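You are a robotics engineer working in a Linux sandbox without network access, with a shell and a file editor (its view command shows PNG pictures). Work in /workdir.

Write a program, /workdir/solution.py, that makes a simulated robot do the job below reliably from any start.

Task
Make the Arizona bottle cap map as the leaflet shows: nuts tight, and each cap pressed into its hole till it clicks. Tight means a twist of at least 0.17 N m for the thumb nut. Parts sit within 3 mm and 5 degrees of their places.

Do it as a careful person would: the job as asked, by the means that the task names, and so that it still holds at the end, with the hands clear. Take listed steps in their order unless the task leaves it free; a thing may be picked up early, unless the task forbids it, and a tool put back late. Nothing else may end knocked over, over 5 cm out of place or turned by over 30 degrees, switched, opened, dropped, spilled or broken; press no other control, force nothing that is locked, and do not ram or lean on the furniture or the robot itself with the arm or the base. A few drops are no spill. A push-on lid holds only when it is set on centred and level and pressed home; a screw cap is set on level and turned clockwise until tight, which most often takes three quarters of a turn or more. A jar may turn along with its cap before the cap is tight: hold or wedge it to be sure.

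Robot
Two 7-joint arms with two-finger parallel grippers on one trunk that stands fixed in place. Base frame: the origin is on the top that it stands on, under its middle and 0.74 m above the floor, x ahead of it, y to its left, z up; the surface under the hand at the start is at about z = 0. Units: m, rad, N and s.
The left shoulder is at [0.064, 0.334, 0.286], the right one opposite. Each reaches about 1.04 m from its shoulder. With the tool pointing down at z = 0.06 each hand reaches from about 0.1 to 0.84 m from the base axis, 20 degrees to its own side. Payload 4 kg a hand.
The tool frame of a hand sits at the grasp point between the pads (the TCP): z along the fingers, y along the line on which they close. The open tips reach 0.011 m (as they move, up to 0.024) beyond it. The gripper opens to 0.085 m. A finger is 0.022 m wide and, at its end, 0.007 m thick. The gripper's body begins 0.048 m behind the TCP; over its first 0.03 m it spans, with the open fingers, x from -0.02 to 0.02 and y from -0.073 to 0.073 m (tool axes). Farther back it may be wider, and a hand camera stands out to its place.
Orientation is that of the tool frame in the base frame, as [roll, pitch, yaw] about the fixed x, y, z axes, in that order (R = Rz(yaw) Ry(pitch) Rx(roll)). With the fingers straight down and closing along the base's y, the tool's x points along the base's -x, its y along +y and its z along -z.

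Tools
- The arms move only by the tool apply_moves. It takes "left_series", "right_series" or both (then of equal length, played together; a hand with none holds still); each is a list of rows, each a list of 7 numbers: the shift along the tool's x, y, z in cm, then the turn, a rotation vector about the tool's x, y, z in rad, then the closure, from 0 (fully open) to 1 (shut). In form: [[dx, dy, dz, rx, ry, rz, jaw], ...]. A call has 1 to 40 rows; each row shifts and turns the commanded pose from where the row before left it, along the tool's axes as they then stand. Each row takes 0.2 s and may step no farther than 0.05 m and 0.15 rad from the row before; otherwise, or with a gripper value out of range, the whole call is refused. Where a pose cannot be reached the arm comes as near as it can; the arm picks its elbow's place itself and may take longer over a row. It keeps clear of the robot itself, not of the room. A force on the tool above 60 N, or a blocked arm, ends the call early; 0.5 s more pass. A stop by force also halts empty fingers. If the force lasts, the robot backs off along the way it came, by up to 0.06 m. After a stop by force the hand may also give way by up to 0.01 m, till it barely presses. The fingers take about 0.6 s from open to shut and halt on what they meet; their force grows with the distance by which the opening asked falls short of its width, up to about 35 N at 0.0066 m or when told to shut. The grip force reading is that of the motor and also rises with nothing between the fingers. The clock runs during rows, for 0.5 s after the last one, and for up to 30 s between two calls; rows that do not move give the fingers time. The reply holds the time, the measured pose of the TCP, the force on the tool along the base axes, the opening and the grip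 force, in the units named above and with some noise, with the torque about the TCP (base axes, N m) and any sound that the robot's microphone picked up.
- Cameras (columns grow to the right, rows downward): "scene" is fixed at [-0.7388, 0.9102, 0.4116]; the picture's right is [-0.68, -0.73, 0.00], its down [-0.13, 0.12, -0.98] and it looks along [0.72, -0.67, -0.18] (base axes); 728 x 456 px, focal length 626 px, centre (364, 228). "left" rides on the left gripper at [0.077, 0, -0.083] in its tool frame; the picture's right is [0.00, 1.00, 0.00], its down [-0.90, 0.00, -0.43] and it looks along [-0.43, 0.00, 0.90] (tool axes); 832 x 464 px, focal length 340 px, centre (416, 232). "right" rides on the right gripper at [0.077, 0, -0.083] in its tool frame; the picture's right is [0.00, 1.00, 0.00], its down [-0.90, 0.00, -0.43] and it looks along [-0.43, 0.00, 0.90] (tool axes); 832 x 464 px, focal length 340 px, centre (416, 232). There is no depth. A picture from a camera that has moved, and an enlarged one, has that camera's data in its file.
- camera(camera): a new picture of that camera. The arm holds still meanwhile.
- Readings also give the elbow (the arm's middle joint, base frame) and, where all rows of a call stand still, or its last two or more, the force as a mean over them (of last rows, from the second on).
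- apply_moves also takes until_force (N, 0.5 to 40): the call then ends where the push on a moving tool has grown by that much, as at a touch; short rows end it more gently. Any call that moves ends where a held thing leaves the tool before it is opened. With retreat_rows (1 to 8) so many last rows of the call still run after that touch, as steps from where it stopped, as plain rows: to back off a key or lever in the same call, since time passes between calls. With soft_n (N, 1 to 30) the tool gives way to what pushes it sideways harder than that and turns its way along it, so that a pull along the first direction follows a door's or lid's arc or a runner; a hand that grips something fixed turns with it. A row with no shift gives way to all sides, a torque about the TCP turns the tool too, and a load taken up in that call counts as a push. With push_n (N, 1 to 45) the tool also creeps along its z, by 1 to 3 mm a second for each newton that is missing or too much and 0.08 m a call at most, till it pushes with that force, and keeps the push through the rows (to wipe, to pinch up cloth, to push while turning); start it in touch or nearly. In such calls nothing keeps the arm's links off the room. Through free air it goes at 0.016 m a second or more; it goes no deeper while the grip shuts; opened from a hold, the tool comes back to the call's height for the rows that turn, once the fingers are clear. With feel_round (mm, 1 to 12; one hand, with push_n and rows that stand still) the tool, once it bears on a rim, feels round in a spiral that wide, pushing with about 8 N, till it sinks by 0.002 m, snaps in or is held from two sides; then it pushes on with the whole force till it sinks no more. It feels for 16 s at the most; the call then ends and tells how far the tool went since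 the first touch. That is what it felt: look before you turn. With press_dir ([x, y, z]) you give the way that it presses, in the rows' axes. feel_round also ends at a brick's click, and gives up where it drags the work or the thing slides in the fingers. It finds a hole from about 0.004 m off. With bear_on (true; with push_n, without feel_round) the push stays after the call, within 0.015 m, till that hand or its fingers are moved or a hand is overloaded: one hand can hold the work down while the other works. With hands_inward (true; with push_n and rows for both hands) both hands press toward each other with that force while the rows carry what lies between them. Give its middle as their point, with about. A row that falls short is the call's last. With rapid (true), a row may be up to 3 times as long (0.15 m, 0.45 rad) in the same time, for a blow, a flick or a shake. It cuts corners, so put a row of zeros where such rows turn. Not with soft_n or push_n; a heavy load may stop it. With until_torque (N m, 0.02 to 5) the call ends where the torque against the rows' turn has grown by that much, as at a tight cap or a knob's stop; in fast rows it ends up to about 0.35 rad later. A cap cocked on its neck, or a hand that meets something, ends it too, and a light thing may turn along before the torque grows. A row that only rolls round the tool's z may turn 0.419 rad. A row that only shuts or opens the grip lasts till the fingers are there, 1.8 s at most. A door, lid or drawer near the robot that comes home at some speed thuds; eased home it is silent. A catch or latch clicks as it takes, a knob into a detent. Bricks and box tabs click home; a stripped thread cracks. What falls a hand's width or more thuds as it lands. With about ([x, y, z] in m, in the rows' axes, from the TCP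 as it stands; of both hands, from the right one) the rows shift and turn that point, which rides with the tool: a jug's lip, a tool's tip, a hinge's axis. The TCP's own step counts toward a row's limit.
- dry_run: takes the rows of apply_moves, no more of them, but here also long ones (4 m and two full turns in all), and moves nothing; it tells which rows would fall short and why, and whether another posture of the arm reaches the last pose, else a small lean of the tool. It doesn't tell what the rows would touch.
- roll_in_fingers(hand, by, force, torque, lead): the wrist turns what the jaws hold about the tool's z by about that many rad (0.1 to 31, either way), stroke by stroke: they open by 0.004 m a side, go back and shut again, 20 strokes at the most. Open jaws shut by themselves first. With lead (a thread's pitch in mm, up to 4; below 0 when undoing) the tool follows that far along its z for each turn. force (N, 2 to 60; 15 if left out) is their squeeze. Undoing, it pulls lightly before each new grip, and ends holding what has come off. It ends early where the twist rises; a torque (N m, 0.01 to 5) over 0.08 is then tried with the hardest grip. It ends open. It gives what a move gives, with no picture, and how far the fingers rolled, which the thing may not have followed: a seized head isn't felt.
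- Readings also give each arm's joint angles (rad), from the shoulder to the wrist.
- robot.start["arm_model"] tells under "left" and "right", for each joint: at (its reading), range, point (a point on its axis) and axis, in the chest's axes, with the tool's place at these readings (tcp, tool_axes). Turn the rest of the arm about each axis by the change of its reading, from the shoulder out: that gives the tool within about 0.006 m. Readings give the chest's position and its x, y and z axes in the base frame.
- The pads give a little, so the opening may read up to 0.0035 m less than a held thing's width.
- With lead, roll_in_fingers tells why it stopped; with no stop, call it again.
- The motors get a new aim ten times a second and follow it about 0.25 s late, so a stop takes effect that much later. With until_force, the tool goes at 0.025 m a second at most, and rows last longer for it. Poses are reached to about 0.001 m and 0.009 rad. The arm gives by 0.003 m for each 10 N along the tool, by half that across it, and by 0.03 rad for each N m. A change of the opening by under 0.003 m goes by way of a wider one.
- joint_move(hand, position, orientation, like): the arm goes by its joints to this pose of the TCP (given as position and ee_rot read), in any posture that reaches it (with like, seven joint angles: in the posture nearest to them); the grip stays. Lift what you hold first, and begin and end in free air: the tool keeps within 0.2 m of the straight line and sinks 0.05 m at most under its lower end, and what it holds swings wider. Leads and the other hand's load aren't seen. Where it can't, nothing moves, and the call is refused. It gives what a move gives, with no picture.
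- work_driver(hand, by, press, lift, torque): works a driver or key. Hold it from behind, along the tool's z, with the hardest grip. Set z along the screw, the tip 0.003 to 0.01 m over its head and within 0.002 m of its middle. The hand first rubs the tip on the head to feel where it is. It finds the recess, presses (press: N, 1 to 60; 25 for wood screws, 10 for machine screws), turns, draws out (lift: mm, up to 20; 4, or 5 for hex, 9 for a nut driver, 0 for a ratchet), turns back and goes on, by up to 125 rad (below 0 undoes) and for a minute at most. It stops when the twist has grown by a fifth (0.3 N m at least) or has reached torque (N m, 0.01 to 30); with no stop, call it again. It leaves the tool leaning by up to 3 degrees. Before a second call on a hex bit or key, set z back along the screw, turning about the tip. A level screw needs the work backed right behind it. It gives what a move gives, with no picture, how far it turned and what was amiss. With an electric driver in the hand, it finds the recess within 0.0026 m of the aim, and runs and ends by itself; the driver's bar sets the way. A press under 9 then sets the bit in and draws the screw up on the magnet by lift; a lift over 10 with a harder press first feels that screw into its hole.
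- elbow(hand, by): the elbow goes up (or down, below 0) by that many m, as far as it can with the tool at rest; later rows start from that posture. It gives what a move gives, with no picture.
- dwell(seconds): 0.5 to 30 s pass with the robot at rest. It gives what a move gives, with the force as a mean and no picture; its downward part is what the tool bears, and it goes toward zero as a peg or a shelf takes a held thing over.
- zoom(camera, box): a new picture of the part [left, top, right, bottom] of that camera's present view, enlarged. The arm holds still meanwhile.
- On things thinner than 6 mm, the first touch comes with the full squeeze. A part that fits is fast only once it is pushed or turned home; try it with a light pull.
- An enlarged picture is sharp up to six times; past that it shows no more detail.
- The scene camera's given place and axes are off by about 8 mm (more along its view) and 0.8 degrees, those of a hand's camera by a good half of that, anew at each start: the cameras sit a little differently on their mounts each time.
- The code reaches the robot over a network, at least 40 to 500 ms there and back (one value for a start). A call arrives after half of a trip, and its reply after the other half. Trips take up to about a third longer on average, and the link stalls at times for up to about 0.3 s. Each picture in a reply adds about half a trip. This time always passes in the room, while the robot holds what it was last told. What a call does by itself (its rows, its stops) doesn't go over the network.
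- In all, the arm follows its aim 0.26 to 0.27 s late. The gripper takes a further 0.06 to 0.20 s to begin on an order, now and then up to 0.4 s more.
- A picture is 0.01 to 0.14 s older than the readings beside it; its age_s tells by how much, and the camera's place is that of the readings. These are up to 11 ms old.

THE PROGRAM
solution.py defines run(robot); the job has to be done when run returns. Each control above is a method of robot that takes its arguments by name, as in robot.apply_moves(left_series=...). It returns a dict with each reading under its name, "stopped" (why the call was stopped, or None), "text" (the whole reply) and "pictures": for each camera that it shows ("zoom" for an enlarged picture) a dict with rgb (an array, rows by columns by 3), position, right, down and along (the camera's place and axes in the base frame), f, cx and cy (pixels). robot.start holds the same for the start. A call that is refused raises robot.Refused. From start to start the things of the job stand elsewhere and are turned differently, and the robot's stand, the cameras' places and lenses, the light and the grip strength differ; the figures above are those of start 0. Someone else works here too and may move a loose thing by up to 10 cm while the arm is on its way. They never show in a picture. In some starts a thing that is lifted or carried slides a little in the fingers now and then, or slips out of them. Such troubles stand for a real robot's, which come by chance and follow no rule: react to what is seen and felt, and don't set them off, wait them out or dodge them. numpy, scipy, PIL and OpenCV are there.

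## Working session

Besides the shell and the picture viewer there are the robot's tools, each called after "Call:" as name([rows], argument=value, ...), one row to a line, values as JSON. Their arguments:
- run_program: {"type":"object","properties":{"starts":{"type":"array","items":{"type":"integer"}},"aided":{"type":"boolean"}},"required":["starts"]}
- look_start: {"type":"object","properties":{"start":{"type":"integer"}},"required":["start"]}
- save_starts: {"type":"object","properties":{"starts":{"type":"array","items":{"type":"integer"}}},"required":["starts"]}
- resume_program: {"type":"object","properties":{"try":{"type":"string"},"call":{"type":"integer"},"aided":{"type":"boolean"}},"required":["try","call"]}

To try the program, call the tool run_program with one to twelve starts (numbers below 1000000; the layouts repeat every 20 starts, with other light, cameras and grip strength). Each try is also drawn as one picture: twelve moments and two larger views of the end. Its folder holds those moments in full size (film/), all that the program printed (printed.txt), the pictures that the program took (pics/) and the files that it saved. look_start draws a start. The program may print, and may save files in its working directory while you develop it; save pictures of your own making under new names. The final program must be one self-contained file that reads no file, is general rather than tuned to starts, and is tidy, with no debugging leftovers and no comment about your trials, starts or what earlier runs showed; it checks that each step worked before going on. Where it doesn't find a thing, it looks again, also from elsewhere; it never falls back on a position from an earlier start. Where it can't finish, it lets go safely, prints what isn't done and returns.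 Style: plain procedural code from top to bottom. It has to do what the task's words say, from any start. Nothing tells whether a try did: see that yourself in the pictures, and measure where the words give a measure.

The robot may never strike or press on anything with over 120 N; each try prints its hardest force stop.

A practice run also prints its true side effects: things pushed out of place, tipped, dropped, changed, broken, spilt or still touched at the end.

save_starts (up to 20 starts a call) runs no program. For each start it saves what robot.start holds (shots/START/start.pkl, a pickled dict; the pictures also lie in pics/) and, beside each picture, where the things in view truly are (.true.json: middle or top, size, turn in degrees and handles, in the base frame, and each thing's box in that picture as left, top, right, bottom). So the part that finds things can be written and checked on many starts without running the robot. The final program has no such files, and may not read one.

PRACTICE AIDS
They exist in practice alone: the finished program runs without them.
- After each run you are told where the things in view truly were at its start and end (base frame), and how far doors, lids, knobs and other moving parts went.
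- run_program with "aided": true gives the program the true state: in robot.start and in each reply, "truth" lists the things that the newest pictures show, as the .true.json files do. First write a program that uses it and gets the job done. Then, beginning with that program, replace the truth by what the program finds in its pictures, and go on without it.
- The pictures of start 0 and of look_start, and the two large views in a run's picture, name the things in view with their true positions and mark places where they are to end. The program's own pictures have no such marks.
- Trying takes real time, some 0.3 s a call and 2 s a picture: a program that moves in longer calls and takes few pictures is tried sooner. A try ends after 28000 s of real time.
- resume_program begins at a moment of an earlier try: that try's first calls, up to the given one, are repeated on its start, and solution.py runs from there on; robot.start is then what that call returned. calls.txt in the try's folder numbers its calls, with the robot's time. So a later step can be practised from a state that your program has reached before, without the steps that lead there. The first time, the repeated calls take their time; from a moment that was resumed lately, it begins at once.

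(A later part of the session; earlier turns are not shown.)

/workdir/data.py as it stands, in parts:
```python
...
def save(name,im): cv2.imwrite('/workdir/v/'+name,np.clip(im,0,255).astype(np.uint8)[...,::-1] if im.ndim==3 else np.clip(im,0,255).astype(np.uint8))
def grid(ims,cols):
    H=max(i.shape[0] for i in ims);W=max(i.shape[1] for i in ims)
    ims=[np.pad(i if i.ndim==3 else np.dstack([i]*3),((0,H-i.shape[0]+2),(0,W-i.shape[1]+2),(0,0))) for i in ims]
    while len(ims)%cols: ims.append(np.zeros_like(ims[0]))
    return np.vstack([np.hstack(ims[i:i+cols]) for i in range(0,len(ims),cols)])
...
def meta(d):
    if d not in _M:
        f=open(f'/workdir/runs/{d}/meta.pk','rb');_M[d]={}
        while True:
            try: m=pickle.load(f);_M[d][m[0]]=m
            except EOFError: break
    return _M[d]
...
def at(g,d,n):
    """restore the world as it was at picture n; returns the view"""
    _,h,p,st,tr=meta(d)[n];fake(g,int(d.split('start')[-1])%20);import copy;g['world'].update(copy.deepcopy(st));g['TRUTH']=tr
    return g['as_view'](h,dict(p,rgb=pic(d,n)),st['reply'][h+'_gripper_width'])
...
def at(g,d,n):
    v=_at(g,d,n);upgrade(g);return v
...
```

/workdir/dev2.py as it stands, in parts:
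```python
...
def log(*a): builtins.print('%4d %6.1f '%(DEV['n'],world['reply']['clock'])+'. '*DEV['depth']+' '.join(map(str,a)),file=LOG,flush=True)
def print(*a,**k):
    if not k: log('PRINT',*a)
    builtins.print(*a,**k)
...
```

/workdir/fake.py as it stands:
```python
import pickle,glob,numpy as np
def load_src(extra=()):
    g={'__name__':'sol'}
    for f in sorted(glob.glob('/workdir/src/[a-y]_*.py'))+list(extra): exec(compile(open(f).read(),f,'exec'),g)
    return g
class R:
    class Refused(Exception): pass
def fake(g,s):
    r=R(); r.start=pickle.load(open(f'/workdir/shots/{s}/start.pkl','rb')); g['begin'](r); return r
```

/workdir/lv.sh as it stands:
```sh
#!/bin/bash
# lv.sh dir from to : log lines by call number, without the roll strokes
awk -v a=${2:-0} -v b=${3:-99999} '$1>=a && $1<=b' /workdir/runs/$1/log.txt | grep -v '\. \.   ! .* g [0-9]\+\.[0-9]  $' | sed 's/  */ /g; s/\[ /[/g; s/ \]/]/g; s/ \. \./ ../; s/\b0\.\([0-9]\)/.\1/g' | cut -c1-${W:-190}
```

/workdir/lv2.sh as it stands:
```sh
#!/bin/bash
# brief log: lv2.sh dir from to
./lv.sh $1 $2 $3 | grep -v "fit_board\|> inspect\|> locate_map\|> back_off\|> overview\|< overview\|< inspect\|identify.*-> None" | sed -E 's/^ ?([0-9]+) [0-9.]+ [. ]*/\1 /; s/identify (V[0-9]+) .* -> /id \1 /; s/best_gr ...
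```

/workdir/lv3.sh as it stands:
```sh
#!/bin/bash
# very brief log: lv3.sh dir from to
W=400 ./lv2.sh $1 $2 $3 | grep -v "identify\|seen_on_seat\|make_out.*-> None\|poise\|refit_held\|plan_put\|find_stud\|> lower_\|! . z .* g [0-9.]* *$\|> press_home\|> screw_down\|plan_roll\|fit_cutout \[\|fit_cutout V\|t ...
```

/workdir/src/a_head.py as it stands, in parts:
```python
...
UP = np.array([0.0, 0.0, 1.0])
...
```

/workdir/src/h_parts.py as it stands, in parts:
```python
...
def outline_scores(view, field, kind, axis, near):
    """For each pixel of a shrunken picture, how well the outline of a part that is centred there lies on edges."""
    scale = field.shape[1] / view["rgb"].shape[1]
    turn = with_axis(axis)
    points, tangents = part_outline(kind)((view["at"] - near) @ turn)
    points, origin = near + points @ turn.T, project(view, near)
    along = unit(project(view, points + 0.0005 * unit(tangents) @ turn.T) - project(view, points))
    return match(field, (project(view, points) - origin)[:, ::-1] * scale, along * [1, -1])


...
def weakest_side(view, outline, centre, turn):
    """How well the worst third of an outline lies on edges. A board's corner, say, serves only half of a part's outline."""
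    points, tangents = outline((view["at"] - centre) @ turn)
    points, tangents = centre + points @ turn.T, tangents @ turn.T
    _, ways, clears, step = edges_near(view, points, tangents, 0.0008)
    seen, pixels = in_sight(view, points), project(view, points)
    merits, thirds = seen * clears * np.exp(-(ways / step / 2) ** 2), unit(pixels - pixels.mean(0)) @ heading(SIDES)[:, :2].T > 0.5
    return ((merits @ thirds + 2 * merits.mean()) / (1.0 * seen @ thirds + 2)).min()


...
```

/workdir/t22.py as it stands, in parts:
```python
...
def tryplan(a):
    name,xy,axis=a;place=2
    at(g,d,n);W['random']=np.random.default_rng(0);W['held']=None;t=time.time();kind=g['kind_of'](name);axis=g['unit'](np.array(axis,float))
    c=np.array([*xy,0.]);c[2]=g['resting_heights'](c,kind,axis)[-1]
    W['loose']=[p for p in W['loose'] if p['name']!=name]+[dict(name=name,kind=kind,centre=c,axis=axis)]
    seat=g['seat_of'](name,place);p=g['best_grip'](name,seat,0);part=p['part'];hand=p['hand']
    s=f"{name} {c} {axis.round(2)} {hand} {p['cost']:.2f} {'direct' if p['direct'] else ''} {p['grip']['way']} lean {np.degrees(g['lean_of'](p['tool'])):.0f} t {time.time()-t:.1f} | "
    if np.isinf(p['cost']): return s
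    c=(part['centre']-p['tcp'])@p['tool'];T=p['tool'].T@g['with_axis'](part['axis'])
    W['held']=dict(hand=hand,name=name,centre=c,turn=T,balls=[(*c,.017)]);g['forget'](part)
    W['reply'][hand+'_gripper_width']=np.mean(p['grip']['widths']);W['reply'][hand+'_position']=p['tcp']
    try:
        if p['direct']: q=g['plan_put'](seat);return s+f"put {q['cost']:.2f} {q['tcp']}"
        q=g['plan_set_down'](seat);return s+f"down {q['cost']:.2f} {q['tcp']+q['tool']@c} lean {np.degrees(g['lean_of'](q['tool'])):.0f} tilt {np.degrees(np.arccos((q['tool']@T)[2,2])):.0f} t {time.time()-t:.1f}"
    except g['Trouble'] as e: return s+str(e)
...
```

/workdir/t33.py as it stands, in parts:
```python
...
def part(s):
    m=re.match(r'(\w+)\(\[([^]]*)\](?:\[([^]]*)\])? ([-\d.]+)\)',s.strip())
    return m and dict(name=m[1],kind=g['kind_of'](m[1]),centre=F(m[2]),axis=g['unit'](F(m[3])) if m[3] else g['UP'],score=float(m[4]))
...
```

```bash
cd /workdir; ./lv3.sh 039_start5 60 2000 | tail -4 | cut -c1-1200; grep -n "fingers do not go" -B12 runs/039_start16/log.txt | cut -c1-200; cat data.py
```

```text
695 > fit_cap blue 9|695 grip right .13 lean 0 side)|713 see blue([.296 .100 .039] .62)|717 touch 18 -> .041
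718 > fit_cap blue 11|718 grip left .26 lean 0 side)|729 INJECT drop blue [.275 .030 .099]
733 > fit_cap blue 11|739 see blue([.329 -.035 .003]DOWN .56)|739 grip left 5.75 lean -40 I side)|752 down left 7.42 lean 74)|762 see blue([.487 -.411 .003] .57)|762 grip right 2.11 lean -23 skirt)|793 see blue([.255 .139 .039] .57)|799 touch 18 -> .037
800 > fit_cap blue 8|800 grip left 6.06 lean -40 I side)|817 down left 7.43 lean 74)|817 PRINT blue 9: no free way for the left arm|819 down left 7.44 lean 74)|819 PRINT blue 9: no free way for the left arm|820 down left 7.44 lean 74)|820 PRINT blue 9: no free way for the left arm|821 down left 7.43 lean 74)|821 PRINT blue 9: no free way for the left arm|822 down left 7.43 lean 74)|822 PRINT blue 9: no free way for the left arm|822 GIVEUP blue 9 blue 9 went wrong too often|823 down left 7.42 lean 74)|823 PRINT Stopped: no free way for the left arm|824 down left 6.81 lean 74)|832 PRINT The map is finished.|832 END real 1836 cpu 257|
92- 197  361.2 . . = refit_held -> None held(spacer [ 0.0003 -0.0002  0.0214] ax [ 0.003  0.004 -1.   ])
93- 197  361.2 . . = poise [0.4893 0.2081 0.026 ] 0.0350 0.2000 -> [[0.489  0.2083 0.0474],z[ 0. -0. -1.]] 
94- 203  372.8 . = seen_on_seat V203 spacer 0 -> spacer([0.4901 0.2072 0.026 ] 0.37) 
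95- 203  372.8 > fit_cutout_on_studs cutout 0
96- 203  372.8 . > locate_cutout
97- 205  375.1 . . = fit_cutout V205 [0.363 0.423 0.044] z[0. 0. 1.] -> [[0.3619 0.4214 0.0437],z[ 0.004 -0.002  1.   ],0.6974] 
98- 205  375.1 . > locate_map
99- 207  378.4 . . = fit_board [V207]  [ 0.3883  0.152  -1.5704] 0.0200 -> [[ 0.3885  0.1524 -1.5668],0.5285] 
100- 212  382.1 . . = fit_board [V208,V210,V212]  [ 0.3885  0.1524 -1.5668] 0.0470 [0.0030,0.0015,0.0008,0.0005] -> [[ 0.3884  0.1513 -1.5657],0.3655] 
101- 212  382.1 . = plan_cutout -> plan(left 0.78 lean -0 side 5 tcp [0.3699 0.4354 0.0702]) 
102- 212  382.1 . > take_cutout plan(left 0.78 lean -0 side 5 tcp [0.3699 0.4354 0.0702])
103- 215  389.1 . . = fit_cutout V215 [0.3619 0.4214 0.0437] z[ 0.004 -0.002  1.   ] [0.0040,0.0020,0.0010] -> [[0.3618 0.4213 0.0439],z[0. 0. 1.],0.7011] 
104: 218  394.3 PRINT cutout 1: the fingers do not go into the cutout's holes
from fake import *
import json,cv2
np.set_printoptions(precision=4,suppress=True,linewidth=170)
def rdir(s): return f'/workdir/runs/{"010" if s<10 else "011"}_start{s}'
def views(g,s,d=None,pat='sv*.pkl'):
    return [g['as_view'](**pickle.load(open(f,'rb'))) for f in sorted(glob.glob((d or rdir(s))+'/'+pat))]
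def truth(s):
    seen={}
    for f in glob.glob(f'/workdir/shots/{s}/pics/*.true.json'):
        for t in json.load(open(f))['things']: seen[(t['name'],tuple(t['centre']))]=t
    T=list(seen.values())
    extra={0:[(0.052,-0.069,0.006),(0.065,-0.139,0.006)],16:[(0.215,-0.274,0.006)]}.get(s,[])
    return T+[dict(name='spacer',centre=list(c),yaw=0,tilt=0) for c in extra]
def save(name,im): cv2.imwrite('/workdir/v/'+name,np.clip(im,0,255).astype(np.uint8)[...,::-1] if im.ndim==3 else np.clip(im,0,255).astype(np.uint8))
def grid(ims,cols):
    H=max(i.shape[0] for i in ims);W=max(i.shape[1] for i in ims)
    ims=[np.pad(i if i.ndim==3 else np.dstack([i]*3),((0,H-i.shape[0]+2),(0,W-i.shape[1]+2),(0,0))) for i in ims]
    while len(ims)%cols: ims.append(np.zeros_like(ims[0]))
    return np.vstack([np.hstack(ims[i:i+cols]) for i in range(0,len(ims),cols)])
def ortho(g,v,x0,x1,y0,y1,res,z):
    X,Y=np.meshgrid(np.arange(x1,x0,-res),np.arange(y1,y0,-res),indexing='ij')
    uv=(g['project'](v,np.stack([X,Y,np.full_like(X,z)],-1))-0.5).astype(np.float32)
    return cv2.remap(v['rgb'],uv[...,0],uv[...,1],cv2.INTER_LINEAR)
def ready(g,s):
    fake(g,s); g['world']['mount'].update(pickle.load(open('/workdir/mounts.pkl','rb'))[s]); return views(g,s)
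def scene(g,s):
    fake(g,s); g['world'].update(pickle.load(open('/workdir/scenes.pkl','rb'))[s]); return views(g,s)
def run_world(g,d):
    s=int(d.split('start')[-1]); fake(g,s); g['world'].update(pickle.load(open(d+'/W.pk','rb'))); return s
def V1(g,d,n): return g['as_view'](**pickle.load(open(f'{d}/{n}.pkl','rb')))
def draw(g,v,outline,c,R,im=None,col=(0,255,0)):
    im=np.ascontiguousarray(v['rgb'].clip(0,255).astype(np.uint8)) if im is None else im
    P,_=outline((v['at']-c)@R)
    for u in g['project'](v,c+P@R.T)-0.5: cv2.circle(im,tuple(int(x) for x in np.round(np.clip(u,-9999,9999)*16)),16,col,-1,cv2.LINE_AA,4)
    return im
_M={}
def meta(d):
    if d not in _M:
        f=open(f'/workdir/runs/{d}/meta.pk','rb');_M[d]={}
        while True:
            try: m=pickle.load(f);_M[d][m[0]]=m
            except EOFError: break
    return _M[d]
def pic(d,n):
    fs=sorted((f for f in glob.glob(f'/workdir/runs/{d}/pics/*.png') if '/000_' not in f),key=lambda f:int(f.split('/')[-1].split('_')[0]))
    assert len(fs)==len(meta(d)),(len(fs),len(meta(d)))
    return cv2.imread(fs[sorted(meta(d)).index(n)])[...,::-1].copy()
def at(g,d,n):
    """restore the world as it was at picture n; returns the view"""
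    _,h,p,st,tr=meta(d)[n];fake(g,int(d.split('start')[-1])%20);import copy;g['world'].update(copy.deepcopy(st));g['TRUTH']=tr
    return g['as_view'](h,dict(p,rgb=pic(d,n)),st['reply'][h+'_gripper_width'])
def upgrade(g):
    W=g['world'];W.setdefault('sill end',W['back wall']-.58)
    if W['back wall']!=.635: W['sill end']=W['back wall']-.58
    for k,(p,h,t) in list(W['blocks'].items()):
        if np.ndim(h)==1: W['blocks'][k]=(p,g['OUTLINE'] if k=='cutout' else g['SQUARE']*h,t)
_at,_scene=at,scene
def at(g,d,n):
    v=_at(g,d,n);upgrade(g);return v
def scene(g,s):
    v=_scene(g,s);upgrade(g);return v
```

```bash
cd /workdir; W=150 ./lv2.sh 039_start2 300 900 | grep -v "seen_on_seat\|make_out.*-> None\|poise\|refit_held\|plan_put\|! \|> lower\|> press\|look_at_cap\|touch" | awk '$1>=320 && $1<=360 || $1>=655 && $1<=790' | cut -c1-150 | head -70; ./lv.sh 039_start16 215 222 | cut -c1-200; grep -E "^(21[5-9]) " runs/039_start16/moves.txt | cut -c1-240
```

```text
327 identify [V327] [.4749 -.1234 .0241] .0450 [yellow] None -> yellow([.5101 -.1477 .0154][1. .01 -.03] .39) 
329 identify [V327,V329] [.5101 -.1477 .0154] .0180 [yellow] -> yellow([.5111 -.1373 .008][-1. -0. -.01] .32) 
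329 make_out V327 [.4749 -.1234 .0241] .0450 [yellow] -> yellow([.5111 -.1373 .008][-1. -0. -.01] .32) 
329 grip plan(right .21 lean 0 side 75 [.4789 -.2552 .0384] side) 
334 identify [V334] [.4789 -.2552 .0211] .0060 [yellow] yellow([.4789 -.2552 .0211] .00) -> yellow([.4787 -.2555 .0212] .51) 
349 pick True 
661 identify [V661] [.512 .098 .0206] .0150 [yellow] None -> yellow([.5057 .0886 .0326][-.85 .01 -.53] .54) 
663 identify [V661,V663] [.5057 .0886 .0326] .0180 [yellow] -> yellow([.505 .0771 .0331][-.86 .02 -.51] .29) 
663 make_out V661 [.512 .098 .0206] .0150 [yellow] -> yellow([.505 .0771 .0331][-.86 .02 -.51] .29) 
663 grip plan(right 4.77 lean -30 side 178 [.5015 .0772 .0567] INDIRECT side) 
666 identify [V666] [.505 .0771 .0331] .0060 [yellow] yellow([.505 .0771 .0331][-.86 .02 -.51] .29) -> yellow([.5069 .0776 .0331][-.73 .02
673 pick False 
673 grip plan(right 4.76 lean -30 side 178 [.5031 .0777 .0573] INDIRECT side) 
676 identify [V676] [.5069 .0776 .0331] .0060 [yellow] yellow([.5069 .0776 .0331][-.73 .02 -.68] .36) -> yellow([.5091 .0772 .0313][-.72 .
688 pick False 
688 grip plan(right 4.81 lean 0 side 178 [.5113 .0772 .0539] INDIRECT side) 
695 identify [V695] [.498 -.05 .031] .0150 [yellow] None -> yellow([.4836 -.0397 .0445][.22 -.02 .97] .48) 
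697 identify [V695,V697] [.4836 -.0397 .0445] .0180 [yellow] -> yellow([.4838 -.0401 .0437][.22 -.01 .97] .47) 
697 make_out V695 [.498 -.05 .031] .0150 [yellow] -> yellow([.4838 -.0401 .0437][.22 -.01 .97] .47) 
697 grip plan(right 1.07 lean 0 side 75 [.4831 -.04 .0625] side) 
700 identify [V700] [.4838 -.0401 .0437] .0060 [yellow] yellow([.4838 -.0401 .0437][.22 -.01 .97] .47) -> yellow([.4837 -.04 .0437][.22 -.
706 pick False 
706 grip plan(right 1.00 lean 8 side 150 [.4851 -.041 .0626] side) 
709 identify [V709] [.4837 -.04 .0437] .0060 [yellow] yellow([.4837 -.04 .0437][.22 -.06 .97] .49) -> yellow([.4845 -.0375 .0437][.23 -.03
716 pick False 
716 grip plan(right .97 lean 0 side 90 [.4838 -.0374 .064] side) 
716 > draw_clear yellow([.4845 -.0375 .0437][.23 -.03 .97] .45)
716 > drag yellow([.4845 -.0375 .0437][.23 -.03 .97] .45) [-.005 .0006 -0.] [.0065 -.0241 0.]
734 identify [V734] [.4897 -.0568 .026] .0450 [yellow] None -> yellow([.5182 -.025 .0131][-.91 0. -.42] .50) 
740 identify [V740] [.504 .062 .0293] .0150 [yellow] None -> yellow([.5119 .0733 .0343][-.97 .02 -.25] .32) 
743 identify [V743] [.518 .15 .0152] .0150 [yellow] None -> yellow([.5134 .1344 .0341][-.95 -0. -.31] .52) 
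745 identify [V743,V745] [.5134 .1344 .0341] .0180 [yellow] -> yellow([.5219 .134 .0071][.96 -.01 .27] .41) 
745 make_out V743 [.518 .15 .0152] .0150 [yellow] -> yellow([.5219 .134 .0071][.96 -.01 .27] .41) 
745 grip plan(left 2.25 lean -40 side -180 [.5061 -.1373 .0293] side) 
751 identify [V751] [.5111 -.1373 .008] .0060 [yellow] yellow([.5111 -.1373 .008][-1. -0. -.01] .32) -> yellow([.5002 -.1381 .0209][-.68 0
761 identify [V761] [.278 -.042 .0434] .0150 [yellow] None -> yellow([.2759 -.049 .0333][-.03 -.93 -.35] .34) 
763 identify [V761,V763] [.2759 -.049 .0333] .0180 [yellow] -> yellow([.2699 -.0475 .0298][-.03 -.93 -.36] .35) 
763 make_out V761 [.278 -.042 .0434] .0150 [yellow] -> yellow([.2699 -.0475 .0298][-.03 -.93 -.36] .35) 
763 grip plan(right inf lean 0 side -92 [.27 -.0445 .0513] INDIRECT side) 
763 > draw_clear yellow([.2699 -.0475 .0298][-.03 -.93 -.36] .35)
763 > drag yellow([.2699 -.0475 .0298][-.03 -.93 -.36] .35) [-.0002 -.005 -0.] [-0. -.025 0.]
771 identify [V771] [.2699 -.0675 .026] .0450 [yellow] None -> yellow([.2839 -.0497 .0355][.03 .92 .39] .41) 
773 identify [V771,V773] [.2839 -.0497 .0355] .0180 [yellow] -> yellow([.2884 -.0508 .037][-.02 -.93 -.37] .26) 
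782 identify [V782] [.504 -.308 .016] .0150 [yellow] None -> yellow([.5099 -.3094 .0254][-1. -0. -.02] .44) 
784 identify [V782,V784] [.5099 -.3094 .0254] .0180 [yellow] -> yellow([.5131 -.2961 .0254][-.99 -0. .15] .26) 
 215 389.1 .. = fit_cutout V215 [.3619 .4214 .0437] z[.004 -.002 1.] [.0040,.0020,.0010] -> [[.3618 .4213 .0439],z[0. 0. 1.],.7011] 
 218 394.3 PRINT cutout 1: the fingers do not go into the cutout's holes
 218 394.3 > back_off [.485 .1648 .039]
 219 395.6 > locate_map
 221 398.5 . = fit_board [V221] [.3884 .1513 -1.5657] .0200 -> [[.3904 .1524 -1.57],.6520] 
216 390.4 a l 2 p [0.3671, 0.4351, 0.074] F [-0.3, -0.1, -0.1] M [-0.01, -0.01, -0.01] w 0.0447 g 0.1 j [-0.32, 0.45, 0.01, 2.23, -0.01, 0.46, 0.26]  
217 391.3 a l 1 p [0.3696, 0.4353, 0.0726] F [-0.1, 0.3, -0.1] M [0.0, 0.0, 0.0] w 0.0447 g 0.0 j [-0.32, 0.46, 0.01, 2.22, -0.01, 0.46, 0.26]  
218 394.3 a l 14 p [0.3713, 0.4364, 0.0629] F [0.2, 0.0, -0.1] M [-0.01, 0.0, -0.03] w 0.0447 g 0.2 j [-0.33, 0.49, 0.01, 2.22, -0.01, 0.43, 0.26] stopped in row 12 (left hand): the force on the tool changed by as much as was asked; the com
219 395.6 a l 3 p [0.3706, 0.4382, 0.1133] F [0.3, 0.1, 0.5] M [-0.01, 0.01, 0.0] w 0.0447 g 0.0 j [-0.33, 0.36, 0.01, 2.17, -0.01, 0.61, 0.26]  
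```

```bash
cd /workdir; cat t34.py t35.py; cat py; ls /tmp/*.pk* /tmp/*.out 2>/dev/null | head; grep -E "make_out.*-> [a-z]" runs/039_start*/log.txt | grep -E "\]\[" | sed -E 's/runs.039_start//; s/.log.txt: */ /; s/ [0-9.]+ [. ]*= make_out//; s/\[[^]]*\] 0.0[0-9]+ \[[a-z,]*\].* ->//' | awk '{print}' | grep -v "0\.9[0-9]*\] \| 1\. *\] " | cut -c1-100
```

```text
# score table of all logged identify / seen_on_seat calls with the present code
from t33 import *
import t33
g=t33.g=load_src();cv2.setNumThreads(1)
def one(a):
    d,l=a;l,old=l.split(' -> ');old=part(old)
    m=re.search(r'identify \[?V(\d+)\]? \[([^]]*)\] ([\d.]+) \[([^]]*)\](.*)',l)
    if m:
        n=int(m[1]);v=at(g,d,n);former=part(m[5]);mode='again' if former else 'inspect'
        if mode not in MODES: return
        new=g['identify']([v],F(m[2]),.006 if former else float(m[3]),m[4].split(','),former)
    else:
        m=re.search(r'seen_on_seat V(\d+) (\w+) (\d+)',l);mode='seat'
        if not m or mode not in MODES: return
        n=int(m[1]);v=at(g,d,n);c=g['seat_of'](m[2],int(m[3]))
        if m[2] in('nut','spacer'): new=g['seen_on_seat'](v,m[2],int(m[3]))
        else: new=g['identify']([v],c,.024,[m[2]],dict(name=m[2],kind='cap',centre=c+[0,0,.001],axis=g['UP']))
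    T=[t for t in (meta(d)[n][4] or []) if np.linalg.norm(np.subtract(t['centre'],(new or old or dict(centre=9))['centre']))<.012]
    return dict(mode=mode,d=d,n=n,old=old,new=new,T=T[:1])
if __name__=='__main__':
    MODES=sys.argv[1].split(',')
    A=[(d.split('/')[-1],l.strip()) for d in sorted(glob.glob('runs/'+sys.argv[2])) for l in open(d+'/log.txt') if re.search('= (identify|seen_on_seat)',l)]
    R=[r for r in Pool(2).map(one,A,8) if r];pickle.dump(R,open('/tmp/t34.pk','wb'))
from t33 import *
R=pickle.load(open('/tmp/t34.pk','rb'))
def key(r):
    p=r['new'] or r['old'];return r['mode'],p['kind'],'T' if r['T'] else 'old' if r['old'] and r['old']['score']>.4 else 'F','none' if not r['new'] else 'level' if abs(r['new']['axis'][2])==1 else 'tilt'
R=[r for r in R if r['new'] or r['old']]
for k in sorted({key(r) for r in R}):
    S=[r for r in R if key(r)==k];s=sorted(round(float((r['new'] or r['old'])['score']),2) for r in S);print(k,len(S),s[:6],s[len(s)//2],s[-4:],[(r['d'][9:],r['n']) for r in S] if len(S)<7 else '')
#!/bin/bash
cd /workdir; PYTHONPATH=/workdir:$PYTHONPATH exec python3 "$@"
/tmp/fp.out
/tmp/t33i.out
/tmp/t34.pk
1 409  V407  yellow([ 0.4631 -0.1612  0.0108][-0.63 -0.03 -0.77] 0.31) 
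1 459  V459  yellow([ 0.4558 -0.1606  0.0131][-0. -0. -1.] 0.50) 
1 488  V488  yellow([ 0.1591 -0.1916  0.0031][-0. -0. -1.] 0.52) 
1 511 V511  yellow([ 0.1588 -0.2047  0.0031][-0. -0. -1.] 0.50) 
1 530 V530  yellow([ 0.1678 -0.1996  0.0031][-0. -0. -1.] 0.50) 
1 562 V562  yellow([ 0.135  -0.193   0.0031][-0. -0. -1.] 0.51) 
1 920 V920  blue([ 0.3219 -0.0312  0.0031][-0. -0. -1.] 0.45) 
12 41  V39  nut([ 0.1926 -0.3259  0.0123][-1.    0.    0.09] 0.57) 
12 661  V659  blue([ 0.3565 -0.2478  0.0214][-0.52 -0.24  0.82] 0.48) 
12 785 V783  blue([ 0.3433 -0.1466  0.01  ][-0.08 -0.59 -0.8 ] 0.35) 
12 929 V927  blue([ 0.3431 -0.1475  0.0085][-0.03 -0.55 -0.83] 0.34) 
17 40  V38  spacer([ 0.2435 -0.3664  0.0075][1.   0.04 0.03] 0.65) 
17 182  V180  spacer([ 0.2491 -0.2023  0.0105][-0.73 -0.09  0.68] 0.46) 
17 596 V594  nut([0.2423 0.0966 0.0371][0.36 0.34 0.87] 0.45) 
17 636 V634  nut([0.2246 0.0043 0.0287][0.96 0.13 0.26] 0.39) 
17 680 V678  nut([0.2096 0.1    0.0358][0.95 0.13 0.29] 0.39) 
17 688 V686  nut([0.2433 0.0967 0.039 ][0.59 0.26 0.77] 0.61) 
17 872 V870  yellow([ 0.4836 -0.2408  0.0209][0.13 0.52 0.84] 0.45) 
2 178  V176  red([ 0.4424 -0.0865  0.015 ][-0.05 -0.81  0.58] 0.54) 
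2 329  V327  yellow([ 0.5111 -0.1373  0.008 ][-1.   -0.   -0.01] 0.32) 
2 399  V397  yellow([0.4362 0.0332 0.0375][ 0.8  -0.51  0.32] 0.43) 
2 404  V402  yellow([0.4364 0.0331 0.038 ][ 0.8  -0.51  0.31] 0.49) 
2 407  V405  yellow([0.4361 0.0331 0.0374][ 0.8  -0.51  0.32] 0.49) 
2 422  V420  yellow([0.4343 0.0343 0.0339][ 0.65 -0.44  0.63] 0.34) 
2 435  V433  yellow([0.4326 0.0363 0.039 ][-0. -0. -1.] 0.33) 
2 440  V440  yellow([0.432  0.0363 0.039 ][-0. -0. -1.] 0.35) 
2 504  V502  yellow([0.4325 0.0347 0.0411][-0. -0. -1.] 0.28) 
2 516  V514  yellow([0.4315 0.0345 0.039 ][-0. -0. -1.] 0.33) 
2 582 V580  yellow([0.4312 0.0337 0.0321][-0. -0. -1.] 0.31) 
2 587 V585  yellow([0.4345 0.0343 0.0335][ 0.6  -0.38  0.7 ] 0.44) 
2 590 V588  yellow([0.432  0.0367 0.039 ][-0. -0. -1.] 0.36) 
2 597 V595  yellow([0.4331 0.0364 0.039 ][-0. -0. -1.] 0.34) 
2 663 V661  yellow([0.505  0.0771 0.0331][-0.86  0.02 -0.51] 0.29) 
2 745 V743  yellow([0.5219 0.134  0.0071][ 0.96 -0.01  0.27] 0.41) 
2 763 V761  yellow([ 0.2699 -0.0475  0.0298][-0.03 -0.93 -0.36] 0.35) 
2 856 V854  yellow([0.2323 0.1558 0.0213][ 0.92 -0.03  0.38] 0.36) 
3 81  V79  spacer([ 0.309  -0.1149  0.0178][-0.37  0.93  0.  ] 0.47) 
3 107  V105  spacer([ 0.4399 -0.0961  0.0187][-0.25 -0.97 -0.  ] 0.33) 
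3 230  V228  spacer([0.2646 0.0551 0.0281][-0.32  0.95 -0.  ] 0.42) 
3 260  V258  spacer([0.2992 0.0741 0.0298][-0.34  0.94 -0.01] 0.47) 
3 412  V410  spacer([ 0.3878 -0.0245  0.0083][0.22 0.98 0.  ] 0.40) 
3 871 V869  red([ 0.4486 -0.0473  0.0091][-0.03 -0.53 -0.85] 0.36) 
3 936 V936  red([ 0.3107 -0.0617  0.0131][-0. -0. -1.] 0.41) 
4 127  V125  spacer([ 0.2402 -0.3679  0.0089][-0.  1.  0.] 0.48) 
4 301  V301  red([0.376  0.029  0.0031][-0. -0. -1.] 0.52) 
4 430  V428  yellow([ 0.3569 -0.1028  0.0198][ 0.16  0.62 -0.77] 0.31) 
4 723 V721  red([0.3697 0.0351 0.0031][-0. -0. -1.] 0.52) 
4 829 V827  blue([ 0.3242 -0.0517  0.0105][-0.02  0.56  0.83] 0.47) 
5 392  V392  yellow([ 0.3885 -0.2889  0.0147][-0. -0. -1.] 0.53) 
5 576  V576  blue([ 0.3367 -0.0841  0.0131][-0. -0. -1.] 0.52) 
5 604  V602  blue([ 0.2957 -0.1353  0.0207][-0.37  0.41  0.83] 0.56) 
5 739 V739  blue([ 0.3294 -0.0355  0.0031][-0. -0. -1.] 0.56) 
8 42  V39  nut([ 0.2211 -0.3649  0.0122][ 0.   -0.56  0.83] 0.57) 
8 638 V636  red([ 0.3446 -0.1404  0.0216][-0.54  0.07  0.84] 0.46) 
8 775 V773  yellow([ 0.4355 -0.0913  0.0217][ 0.32 -0.46  0.83] 0.41) 
8 857 V855  yellow([ 0.4462 -0.1327  0.0198][-0.5  -0.31 -0.81] 0.37) 
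```

```bash
cd /workdir; sed -n 1,14p t33.py; cat > /tmp/d1.py <<'E'
from t33 import *
g=load_src();cv2.setNumThreads(1)
def distinct(view,part,far):
    radius,height=g['SIZE'][part['kind']];UP=g['UP']
    pts=g['part_outline'](part['kind'])((view['at']-part['centre'])@g['with_axis'](part['axis']))[0]@g['with_axis'](part['axis']).T
    pts=part['centre']+np.vstack([s*pts for s in(.3,.6,.85)])
    sh=far*radius*g['heading'](np.arange(72)*np.pi/36)
    im=g['blurred'](view,2)
    a=g['sample'](view,pts[None],im);P=pts+sh[:,None];b=g['sample'](view,P,im)
    ok=g['in_sight'](view,P).mean(1)>.9
    d=np.median(np.linalg.norm(a-b,axis=-1),axis=1)
    return d[ok].min(initial=9)
for d in sorted(glob.glob('runs/039_*'))+sorted(glob.glob('runs/038_*')):
    L=open(d+'/log.txt').read().split('\n');d=d.split('/')[-1]
    out=[]
    for l in L:
        m=re.search(r'identify \[V(\d+)(?:,V(\d+))?\] \[[^]]*\] (0.01[58]0|0.0450) .* -> (\w+\(.*)',l)
        if not m: continue
        p=part(m[4]);ns=[int(x) for x in m.groups()[:2] if x]
        if len(ns)==1 and (abs(p['axis'][2])<1 or p['score']<.4): continue
        if d[:3]=='038' and p['kind']!='cap' and len(ns)==1 and len(out)>2: continue
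        V=[at(g,d,n) for n in ns]
        T=[t for t in (meta(d)[ns[-1]][4] or []) if np.linalg.norm(np.subtract(t['centre'],p['centre']))<.012]
        out.append((max(min(distinct(v,p,1.6) for v in V),0),'%s %s %s z%.2f s%.2f %s %s'%(d[2:3]+'/'+d[9:],ns[-1],p['name'],p['axis'][2],p['score'],'T' if T else '-',' '.join('%.2f'%distinct(v,p,1.6) for v in V))))
    for o in out:
        if o[0]<.3 or ' - ' in o[1] and 'blue' not in o[1]: print(o[1],end=' | ')
E
./py /tmp/d1.py
```

```text
# replay identify / seen_on_seat of logged runs with the present code
from data import *
import re,sys,time
from multiprocessing import Pool
F=lambda s:np.array(s.split(),float)
def part(s):
    m=re.match(r'(\w+)\(\[([^]]*)\](?:\[([^]]*)\])? ([-\d.]+)\)',s.strip())
    return m and dict(name=m[1],kind=g['kind_of'](m[1]),centre=F(m[2]),axis=g['unit'](F(m[3])) if m[3] else g['UP'],score=float(m[4]))
def show(p): return p and '%s%s%s %.2f'%(p['name'],p['centre'],'' if p['axis'][2]==1 else p['axis'].round(2),p['score'])
def one(a):
    d,l=a;l,old=l.split(' -> ');old=part(old)
    m=re.search(r'identify \[?V(\d+)\]? \[([^]]*)\] ([\d.]+) \[([^]]*)\](.*)',l)
    if m:
        n=int(m[1]);v=at(g,d,n);former=part(m[5]);mode='again' if former else 'inspect'Traceback (most recent call last):
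  File "/tmp/d1.py", line 19, in <module>
    p=part(m[4]);ns=[int(x) for x in m.groups()[:2] if x]
  File "/workdir/t33.py", line 8, in part
    return m and dict(name=m[1],kind=g['kind_of'](m[1]),centre=F(m[2]),axis=g['unit'](F(m[3])) if m[3] else g['UP'],score=float(m[4]))
                                     ^
NameError: name 'g' is not defined
```

```bash
cd /workdir; sed -i 's/^g=load_src()/import t33;g=t33.g=load_src()/' /tmp/d1.py; time ./py /tmp/d1.py
```

```text
9/1 38 spacer z1.00 s0.53 T 0.27 | 9/1 395 yellow z-0.74 s0.26 T 0.44 0.25 | 9/1 406 yellow z-0.08 s0.27 - 0.19 0.06 | 9/1 459 yellow z-1.00 s0.50 T 0.24 | 9/1 530 yellow z-1.00 s0.50 T 0.29 | 9/12 785 blue z-0.80 s0.35 - 0.25 0.31 | 9/12 794 blue z-0.84 s0.26 - 0.73 0.29 | 9/12 929 blue z-0.83 s0.34 - 0.54 0.21 | 9/16 38 spacer z1.00 s0.53 T 0.25 | 9/17 40 spacer z0.03 s0.65 T 0.21 0.23 | 9/17 609 nut z0.32 s0.27 - 0.23 0.14 | 9/17 636 nut z0.26 s0.39 - 0.18 0.12 | 9/17 680 nut z0.29 s0.39 - 0.25 0.17 | 9/2 329 yellow z-0.01 s0.32 - 0.23 0.17 | 9/2 663 yellow z-0.51 s0.29 - 0.20 0.49 | 9/2 745 yellow z0.27 s0.41 - 0.24 0.47 | 9/2 763 yellow z-0.36 s0.35 - 0.35 0.36 | 9/2 773 yellow z-0.37 s0.26 - 0.40 0.15 | 9/2 784 yellow z0.15 s0.26 - 0.08 0.16 | 9/2 795 yellow z0.36 s0.27 - 0.03 0.33 | 9/2 804 yellow z0.41 s0.26 - 0.25 0.06 | 9/2 856 yellow z0.38 s0.36 - 0.06 0.12 | 9/3 40 spacer z1.00 s0.54 T 0.29 | 9/3 412 spacer z0.00 s0.40 T 0.28 0.32 | 9/3 871 red z-0.85 s0.36 T 0.37 0.28 | 9/3 936 red z-1.00 s0.41 T 0.23 | 9/4 41 spacer z1.00 s0.50 T 0.30 | 
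real	0m6.540s
user	0m6.397s
sys	0m0.256s
```

```bash
cd /workdir; W=170 ./lv2.sh 039_start2 385 440 | grep -v "seen_on_seat\|make_out.*-> None\|poise\|refit_held\|plan_put\|> lower\|> press\|look_at_cap" | cut -c1-170; echo; W=170 ./lv2.sh 039_start17 590 720 | grep -v "seen_on_seat\|make_out.*-> None\|poise\|refit_held\|plan_put\|> lower\|> press\|look_at_cap\|identify" | cut -c1-150|head -20
```

```text
385 pick True 
392 INJECT offset [-.0058 .0056 0.]
397 identify [V397] [.4349 .0342 .039] .0240 [yellow] yellow([.4349 .0342 .04] .00) -> yellow([.4351 .0379 .0411][-0. -0. -1.] .33) 
399 identify [V397,V399] [.4351 .0379 .0411] .0180 [yellow] -> yellow([.4362 .0332 .0375][.8 -.51 .32] .43) 
399 make_out V397 [.4349 .0342 .039] .0240 [yellow] yellow([.4349 .0342 .04] .00) -> yellow([.4362 .0332 .0375][.8 -.51 .32] .43) 
399 PRINT yellow 4: the cap does not lie at its hole
401 > fit_cap yellow 3
402 identify [V402] [.4346 .0343 .039] .0240 [yellow] yellow([.4346 .0343 .04] .00) -> yellow([.4367 .0334 .039][.8 -.51 .32] .51) 
404 identify [V402,V404] [.4367 .0334 .039] .0180 [yellow] -> yellow([.4364 .0331 .038][.8 -.51 .31] .49) 
404 make_out V402 [.4346 .0343 .039] .0240 [yellow] yellow([.4346 .0343 .04] .00) -> yellow([.4364 .0331 .038][.8 -.51 .31] .49) 
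405 identify [V405] [.4349 .0342 .044] .0450 [yellow] None -> yellow([.4366 .0328 .039][.81 -.5 .3] .44) 
407 identify [V405,V407] [.4366 .0328 .039] .0180 [yellow] -> yellow([.4361 .0331 .0374][.8 -.51 .32] .49) 
407 make_out V405 [.4349 .0342 .044] .0450 [yellow] -> yellow([.4361 .0331 .0374][.8 -.51 .32] .49) 
407 grip plan(right inf lean 0 side -32 [.4335 .0346 .0568] INDIRECT side) 
407 > draw_clear yellow([.4361 .0331 .0374][.8 -.51 .32] .49)
407 > drag yellow([.4361 .0331 .0374][.8 -.51 .32] .49) [-.0042 .0027 -0.] [-.0217 .0125 0.]
415 touch right [.4318 .0357 .0492] 2 -> .0489 
420 identify [V420] [.4187 .0431 .044] .0450 [yellow] None -> yellow([.4334 .0372 .0441][-.12 -.17 -.98] .40) 
422 identify [V420,V422] [.4334 .0372 .0441] .0180 [yellow] -> yellow([.4343 .0343 .0339][.65 -.44 .63] .34) 
422 make_out V420 [.4187 .0431 .044] .0450 [yellow] -> yellow([.4343 .0343 .0339][.65 -.44 .63] .34) 
422 grip plan(right inf lean 0 side -34 [.4323 .0357 .0523] INDIRECT side) 
422 > draw_clear yellow([.4343 .0343 .0339][.65 -.44 .63] .34)
422 > drag yellow([.4343 .0343 .0339][.65 -.44 .63] .34) [-.0041 .0028 -0.] [-.0217 .0125 0.]
428 touch right [.4302 .0371 .0438] 2 -> .0445 
433 identify [V433] [.417 .0443 .044] .0450 [yellow] None -> yellow([.433 .0361 .039][-0. -0. -1.] .32) 
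435 identify [V433,V435] [.433 .0361 .039] .0180 [yellow] -> yellow([.4326 .0363 .039][-0. -0. -1.] .33) 
435 make_out V433 [.417 .0443 .044] .0450 [yellow] -> yellow([.4326 .0363 .039][-0. -0. -1.] .33) 
435 grip plan(right 6.25 lean -40 side 120 [.4286 .0434 .0634] INDIRECT side) 
438 identify [V438] [.4326 .0363 .039] .0060 [yellow] yellow([.4326 .0363 .039][-0. -0. -1.] .33) -> yellow([.4287 .0419 .0411][-0. -0. -1.] .40) 
440 identify [V440] [.4326 .0363 .044] .0450 [yellow] None -> yellow([.432 .0363 .039][-0. -0. -1.] .35) 
440 make_out V440 [.4326 .0363 .044] .0450 [yellow] -> yellow([.432 .0363 .039][-0. -0. -1.] .35) 
440 grip plan(left 6.33 lean -40 side -135 [.4262 .0306 .0634] INDIRECT side) 

590 PRINT nut 2: the nut slipped out of the right hand
592 > fit_nut nut 1
596 make_out V594 [.2344 .1303 .044] .0450 [nut] -> nut([.2423 .0966 .0371][.36 .34 .87] .45) 
596 grip plan(right inf lean 0 side 43 [.2423 .0966 .054] INDIRECT side) 
596 > draw_clear nut([.2423 .0966 .0371][.36 .34 .87] .45)
596 > drag nut([.2423 .0966 .0371][.36 .34 .87] .45) [-.0037 -.0034 -0.] [-.0177 -.0177 0.]
602 touch right [.2386 .0932 .0473] 2 -> .0488 
636 make_out V634 [.2281 -.0376 .026] .0450 [nut] -> nut([.2246 .0043 .0287][.96 .13 .26] .39) 
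636 grip plan(right inf lean 0 side 8 [.2246 .0043 .0456] INDIRECT side) 
636 > draw_clear nut([.2246 .0043 .0287][.96 .13 .26] .39)
636 > drag nut([.2246 .0043 .0287][.96 .13 .26] .39) [-.005 -.0007 -0.] [-.025 0. 0.]
643 touch right [.2196 .0036 .0403] 2 -> .0373 
680 make_out V678 [.2046 .1243 .026] .0450 [nut] -> nut([.2096 .1 .0358][.95 .13 .29] .39) 
680 grip plan(left 4.56 lean -30 side 8 [.216 .1009 .0565] INDIRECT side) 
688 make_out V686 [.2096 .1 .026] .0450 [nut] -> nut([.2433 .0967 .039][.59 .26 .77] .61) 
688 grip plan(right inf lean 0 side 24 [.2433 .0967 .056] INDIRECT side) 
688 > draw_clear nut([.2433 .0967 .039][.59 .26 .77] .61)
688 > drag nut([.2433 .0967 .039][.59 .26 .77] .61) [-.0046 -.002 -0.] [-.0217 -.0125 0.]
699 touch left [.2387 .0947 .0502] 2 -> .0518 
704 make_out V704 [.226 .0867 .044] .0450 [nut] -> nut([.2423 .0965 .0275] .53) 
```

```bash
cd /workdir; cat > /tmp/d2.py <<'E'
from t33 import *
import t33;g=t33.g=load_src();W=g['world']
v=at(g,'039_start2',407);p=part('yellow([0.4361 0.0331 0.0374][0.8 -0.51 0.32] 0.49)');W['loose'].append(p)
print(W['leaflet'],W['map'])
tcp,tool=g['face_grips'](p)
for up in(0,.003,.005):
  T=tcp+[0,0,up]
  print(g['finger_clearance'](T,tool,np.vstack([g['finger_balls'](w) for w in(.0223,.0103)]),p))
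  for h in g['HANDS']: print(h,g['rate'](h,T,tool,.0223,.0103,p)[0])
print(W['posts']['map'])
im=[at(g,'039_start2',n)['rgb'] for n in(402,404)]
save('a.png',grid([cv2.resize(i,None,fx=.6,fy=.6) for i in im],2))
E
./py /tmp/d2.py
```

```text
(array([0.528, 0.051, 0.   ]), 0.215) [ 0.3792  0.0496 -1.6049]
[-0.0007 -0.0007 -0.0018 -0.0018 -0.0018 -0.0018 -0.0028 -0.0028 -0.0028 -0.0028]
right [inf inf inf inf inf inf inf inf inf inf]
left [inf inf inf inf inf inf inf inf inf inf]
[0.0023 0.0023 0.0012 0.0012 0.0012 0.0012 0.0002 0.0002 0.0002 0.0002]
right [0.1121 0.3752 0.4852 0.8611 0.4891 0.749     inf    inf    inf    inf]
left [0.1121 0.1121 0.5099 0.5081 0.5081 0.5099    inf    inf    inf    inf]
[0.0043 0.0043 0.0032 0.0032 0.0032 0.0032 0.0022 0.0022 0.0022 0.0022]
right [0.013  0.2757 0.0344 0.4111 0.0382 0.299  0.0744 0.3442 0.2149 0.4074]
left [0.0131 0.0131 0.0589 0.0571 0.0571 0.0589 0.1204 0.1149 0.1149 0.1204]
[(array([0.4821, 0.1022]), 0.003, 0.047), (array([ 0.4773, -0.0366]), 0.003, 0.047), (array([0.2825, 0.031 ]), 0.003, 0.047), (array([ 0.4773, -0.0366,  0.026 ]), 0.009, np.float64(0.032)), (array([0.2825, 0.031 , 0.026 ]), 0.009, np.float64(0.032)), (array([0.4821, 0.1022, 0.026 ]), 0.009, np.float64(0.032)), (array([ 0.4328, -0.0191,  0.039 ]), 0.0155, np.float64(0.04215)), (array([ 0.386 , -0.0175,  0.039 ]), 0.0155, np.float64(0.04215)), (array([0.4745, 0.0065, 0.039 ]), 0.0155, np.float64(0.04215))]
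```

View /workdir/v/a.png

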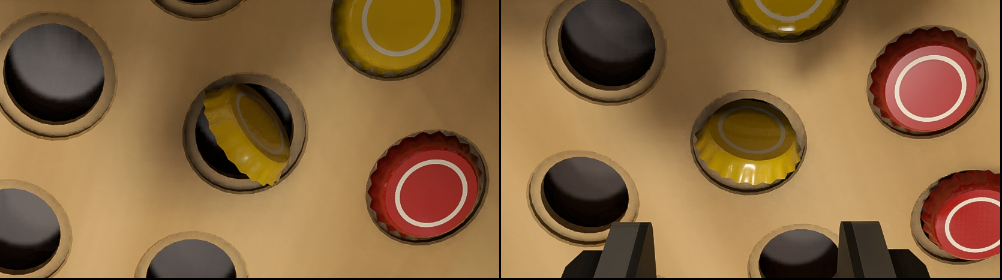

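```bash
cd /workdir; cat > /tmp/d3.py <<'E'
from t33 import *
import t33;g=t33.g=load_src();W=g['world']
v=at(g,'039_start5',817);h=W['held']['hand'];print(g['pose_of'](h)[0],g['joints_of'](h),g['joints_of']('right'))
g['refit_held']=lambda:None
p=g['plan_set_down'](g['seat_of']('blue',8));print(p['tcp'],p['above'],p['cost'])
s,goal=g['joints_of'](h),p['above']
t=np.linspace(0,1,12)[:,None];J=s+t*(goal-s);_,_,tcp,tool=g['forward'](h,J)
print(g['clearance'](h,J,.03,g['joints_of']('right')));print(g['finger_clearance'](tcp,tool,g['finger_balls'](.03)));print(tcp.T)
E
./py /tmp/d3.py; cat ed.py; cat t22.py | head -40
```

```text
[ 0.3293 -0.043   0.0865] [ 1.124  1.063 -0.009  1.072  0.284  1.658  0.363] [-0.105 -0.48   0.002  1.419 -0.005  1.71  -0.651]
[ 0.1316 -0.1687  0.0352] [ 2.3632  1.1545  0.5     1.7352  0.9747  1.0109 -2.6336] 7.448669536394031
[ 0.0741  0.0553  0.0386 -0.007  -0.0334 -0.0289 -0.0041 -0.0447 -0.081  -0.0597 -0.0189  0.0228]
[0.0477 0.0393 0.0264 0.0163 0.0128 0.0181 0.0155 0.0157 0.0266 0.048  0.067  0.076 ]
[[ 0.3291  0.3171  0.3061  0.2954  0.2839  0.2708  0.2554  0.237   0.2154  0.1905  0.1624  0.1316]
 [-0.0425 -0.0481 -0.0551 -0.0641 -0.0751 -0.0879 -0.1023 -0.1174 -0.1325 -0.1467 -0.1591 -0.1687]
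 [ 0.0859  0.0751  0.0678  0.0636  0.0622  0.0632  0.0661  0.0705  0.076   0.0822  0.0887  0.0952]]
def sub(f,a,b,n=1):
    p='/workdir/'+(f if f.startswith('dev') else 'src/'+f);s=open(p).read(); assert s.count(a)>=1,(f,a); assert n==0 or s.count(a)==1,('many',f,a); open(p,'w').write(s.replace(a,b))
def fn(f,name,new):
    import re
    p='/workdir/src/'+f;s=open(p).read();m=re.search(r'^def %s\(.*?(?=^def |\Z)'%name,s,re.S|re.M);assert m,name
    open(p,'w').write(s[:m.start()]+(new.strip('\n')+'\n\n\n' if new.strip() else '')+s[m.end():])
from data import *
import re,time
from multiprocessing import Pool
g=load_src();W=g['world'];UP=g['UP']
d='038_start9';M=meta(d);ns=sorted(M)
n=[n for n in ns if len(M[n][3]['fitted'])==9][0]
def tryplan(a):
    name,xy,axis=a;place=2
    at(g,d,n);W['random']=np.random.default_rng(0);W['held']=None;t=time.time();kind=g['kind_of'](name);axis=g['unit'](np.array(axis,float))
    c=np.array([*xy,0.]);c[2]=g['resting_heights'](c,kind,axis)[-1]
    W['loose']=[p for p in W['loose'] if p['name']!=name]+[dict(name=name,kind=kind,centre=c,axis=axis)]
    seat=g['seat_of'](name,place);p=g['best_grip'](name,seat,0);part=p['part'];hand=p['hand']
    s=f"{name} {c} {axis.round(2)} {hand} {p['cost']:.2f} {'direct' if p['direct'] else ''} {p['grip']['way']} lean {np.degrees(g['lean_of'](p['tool'])):.0f} t {time.time()-t:.1f} | "
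    if np.isinf(p['cost']): return s
    c=(part['centre']-p['tcp'])@p['tool'];T=p['tool'].T@g['with_axis'](part['axis'])
    W['held']=dict(hand=hand,name=name,centre=c,turn=T,balls=[(*c,.017)]);g['forget'](part)
    W['reply'][hand+'_gripper_width']=np.mean(p['grip']['widths']);W['reply'][hand+'_position']=p['tcp']
    try:
        if p['direct']: q=g['plan_put'](seat);return s+f"put {q['cost']:.2f} {q['tcp']}"
        q=g['plan_set_down'](seat);return s+f"down {q['cost']:.2f} {q['tcp']+q['tool']@c} lean {np.degrees(g['lean_of'](q['tool'])):.0f} tilt {np.degrees(np.arccos((q['tool']@T)[2,2])):.0f} t {time.time()-t:.1f}"
    except g['Trouble'] as e: return s+str(e)
at(g,d,n);print({k:v[0] for k,v in W['blocks'].items()},W['leaflet']);H=g['placed'](W['map'],g['HOLES'])
A=[('white',xy,ax) for xy in ((.3,-.13),(.14,0.),(.46,-.06),(.2,-.3),(.17,.2)) for ax in((0,0,-1),(0,0,1))]
A+=[('white',H[9],ax) for ax in((1,0,-.3),(0,1,.1),(.6,0,.8),(0,.3,.95))]+[('white',H[9]+[.02,.02],(0,0,z)) for z in(1,-1)]
A+=[(k,(.14,0.),ax) for k in('nut','spacer') for ax in((0,0,-1),(1,0,0),(0,1,0))]+[('nut',H[9],(1,0,0))]
print('\n'.join(Pool(2).map(tryplan,A)))
```

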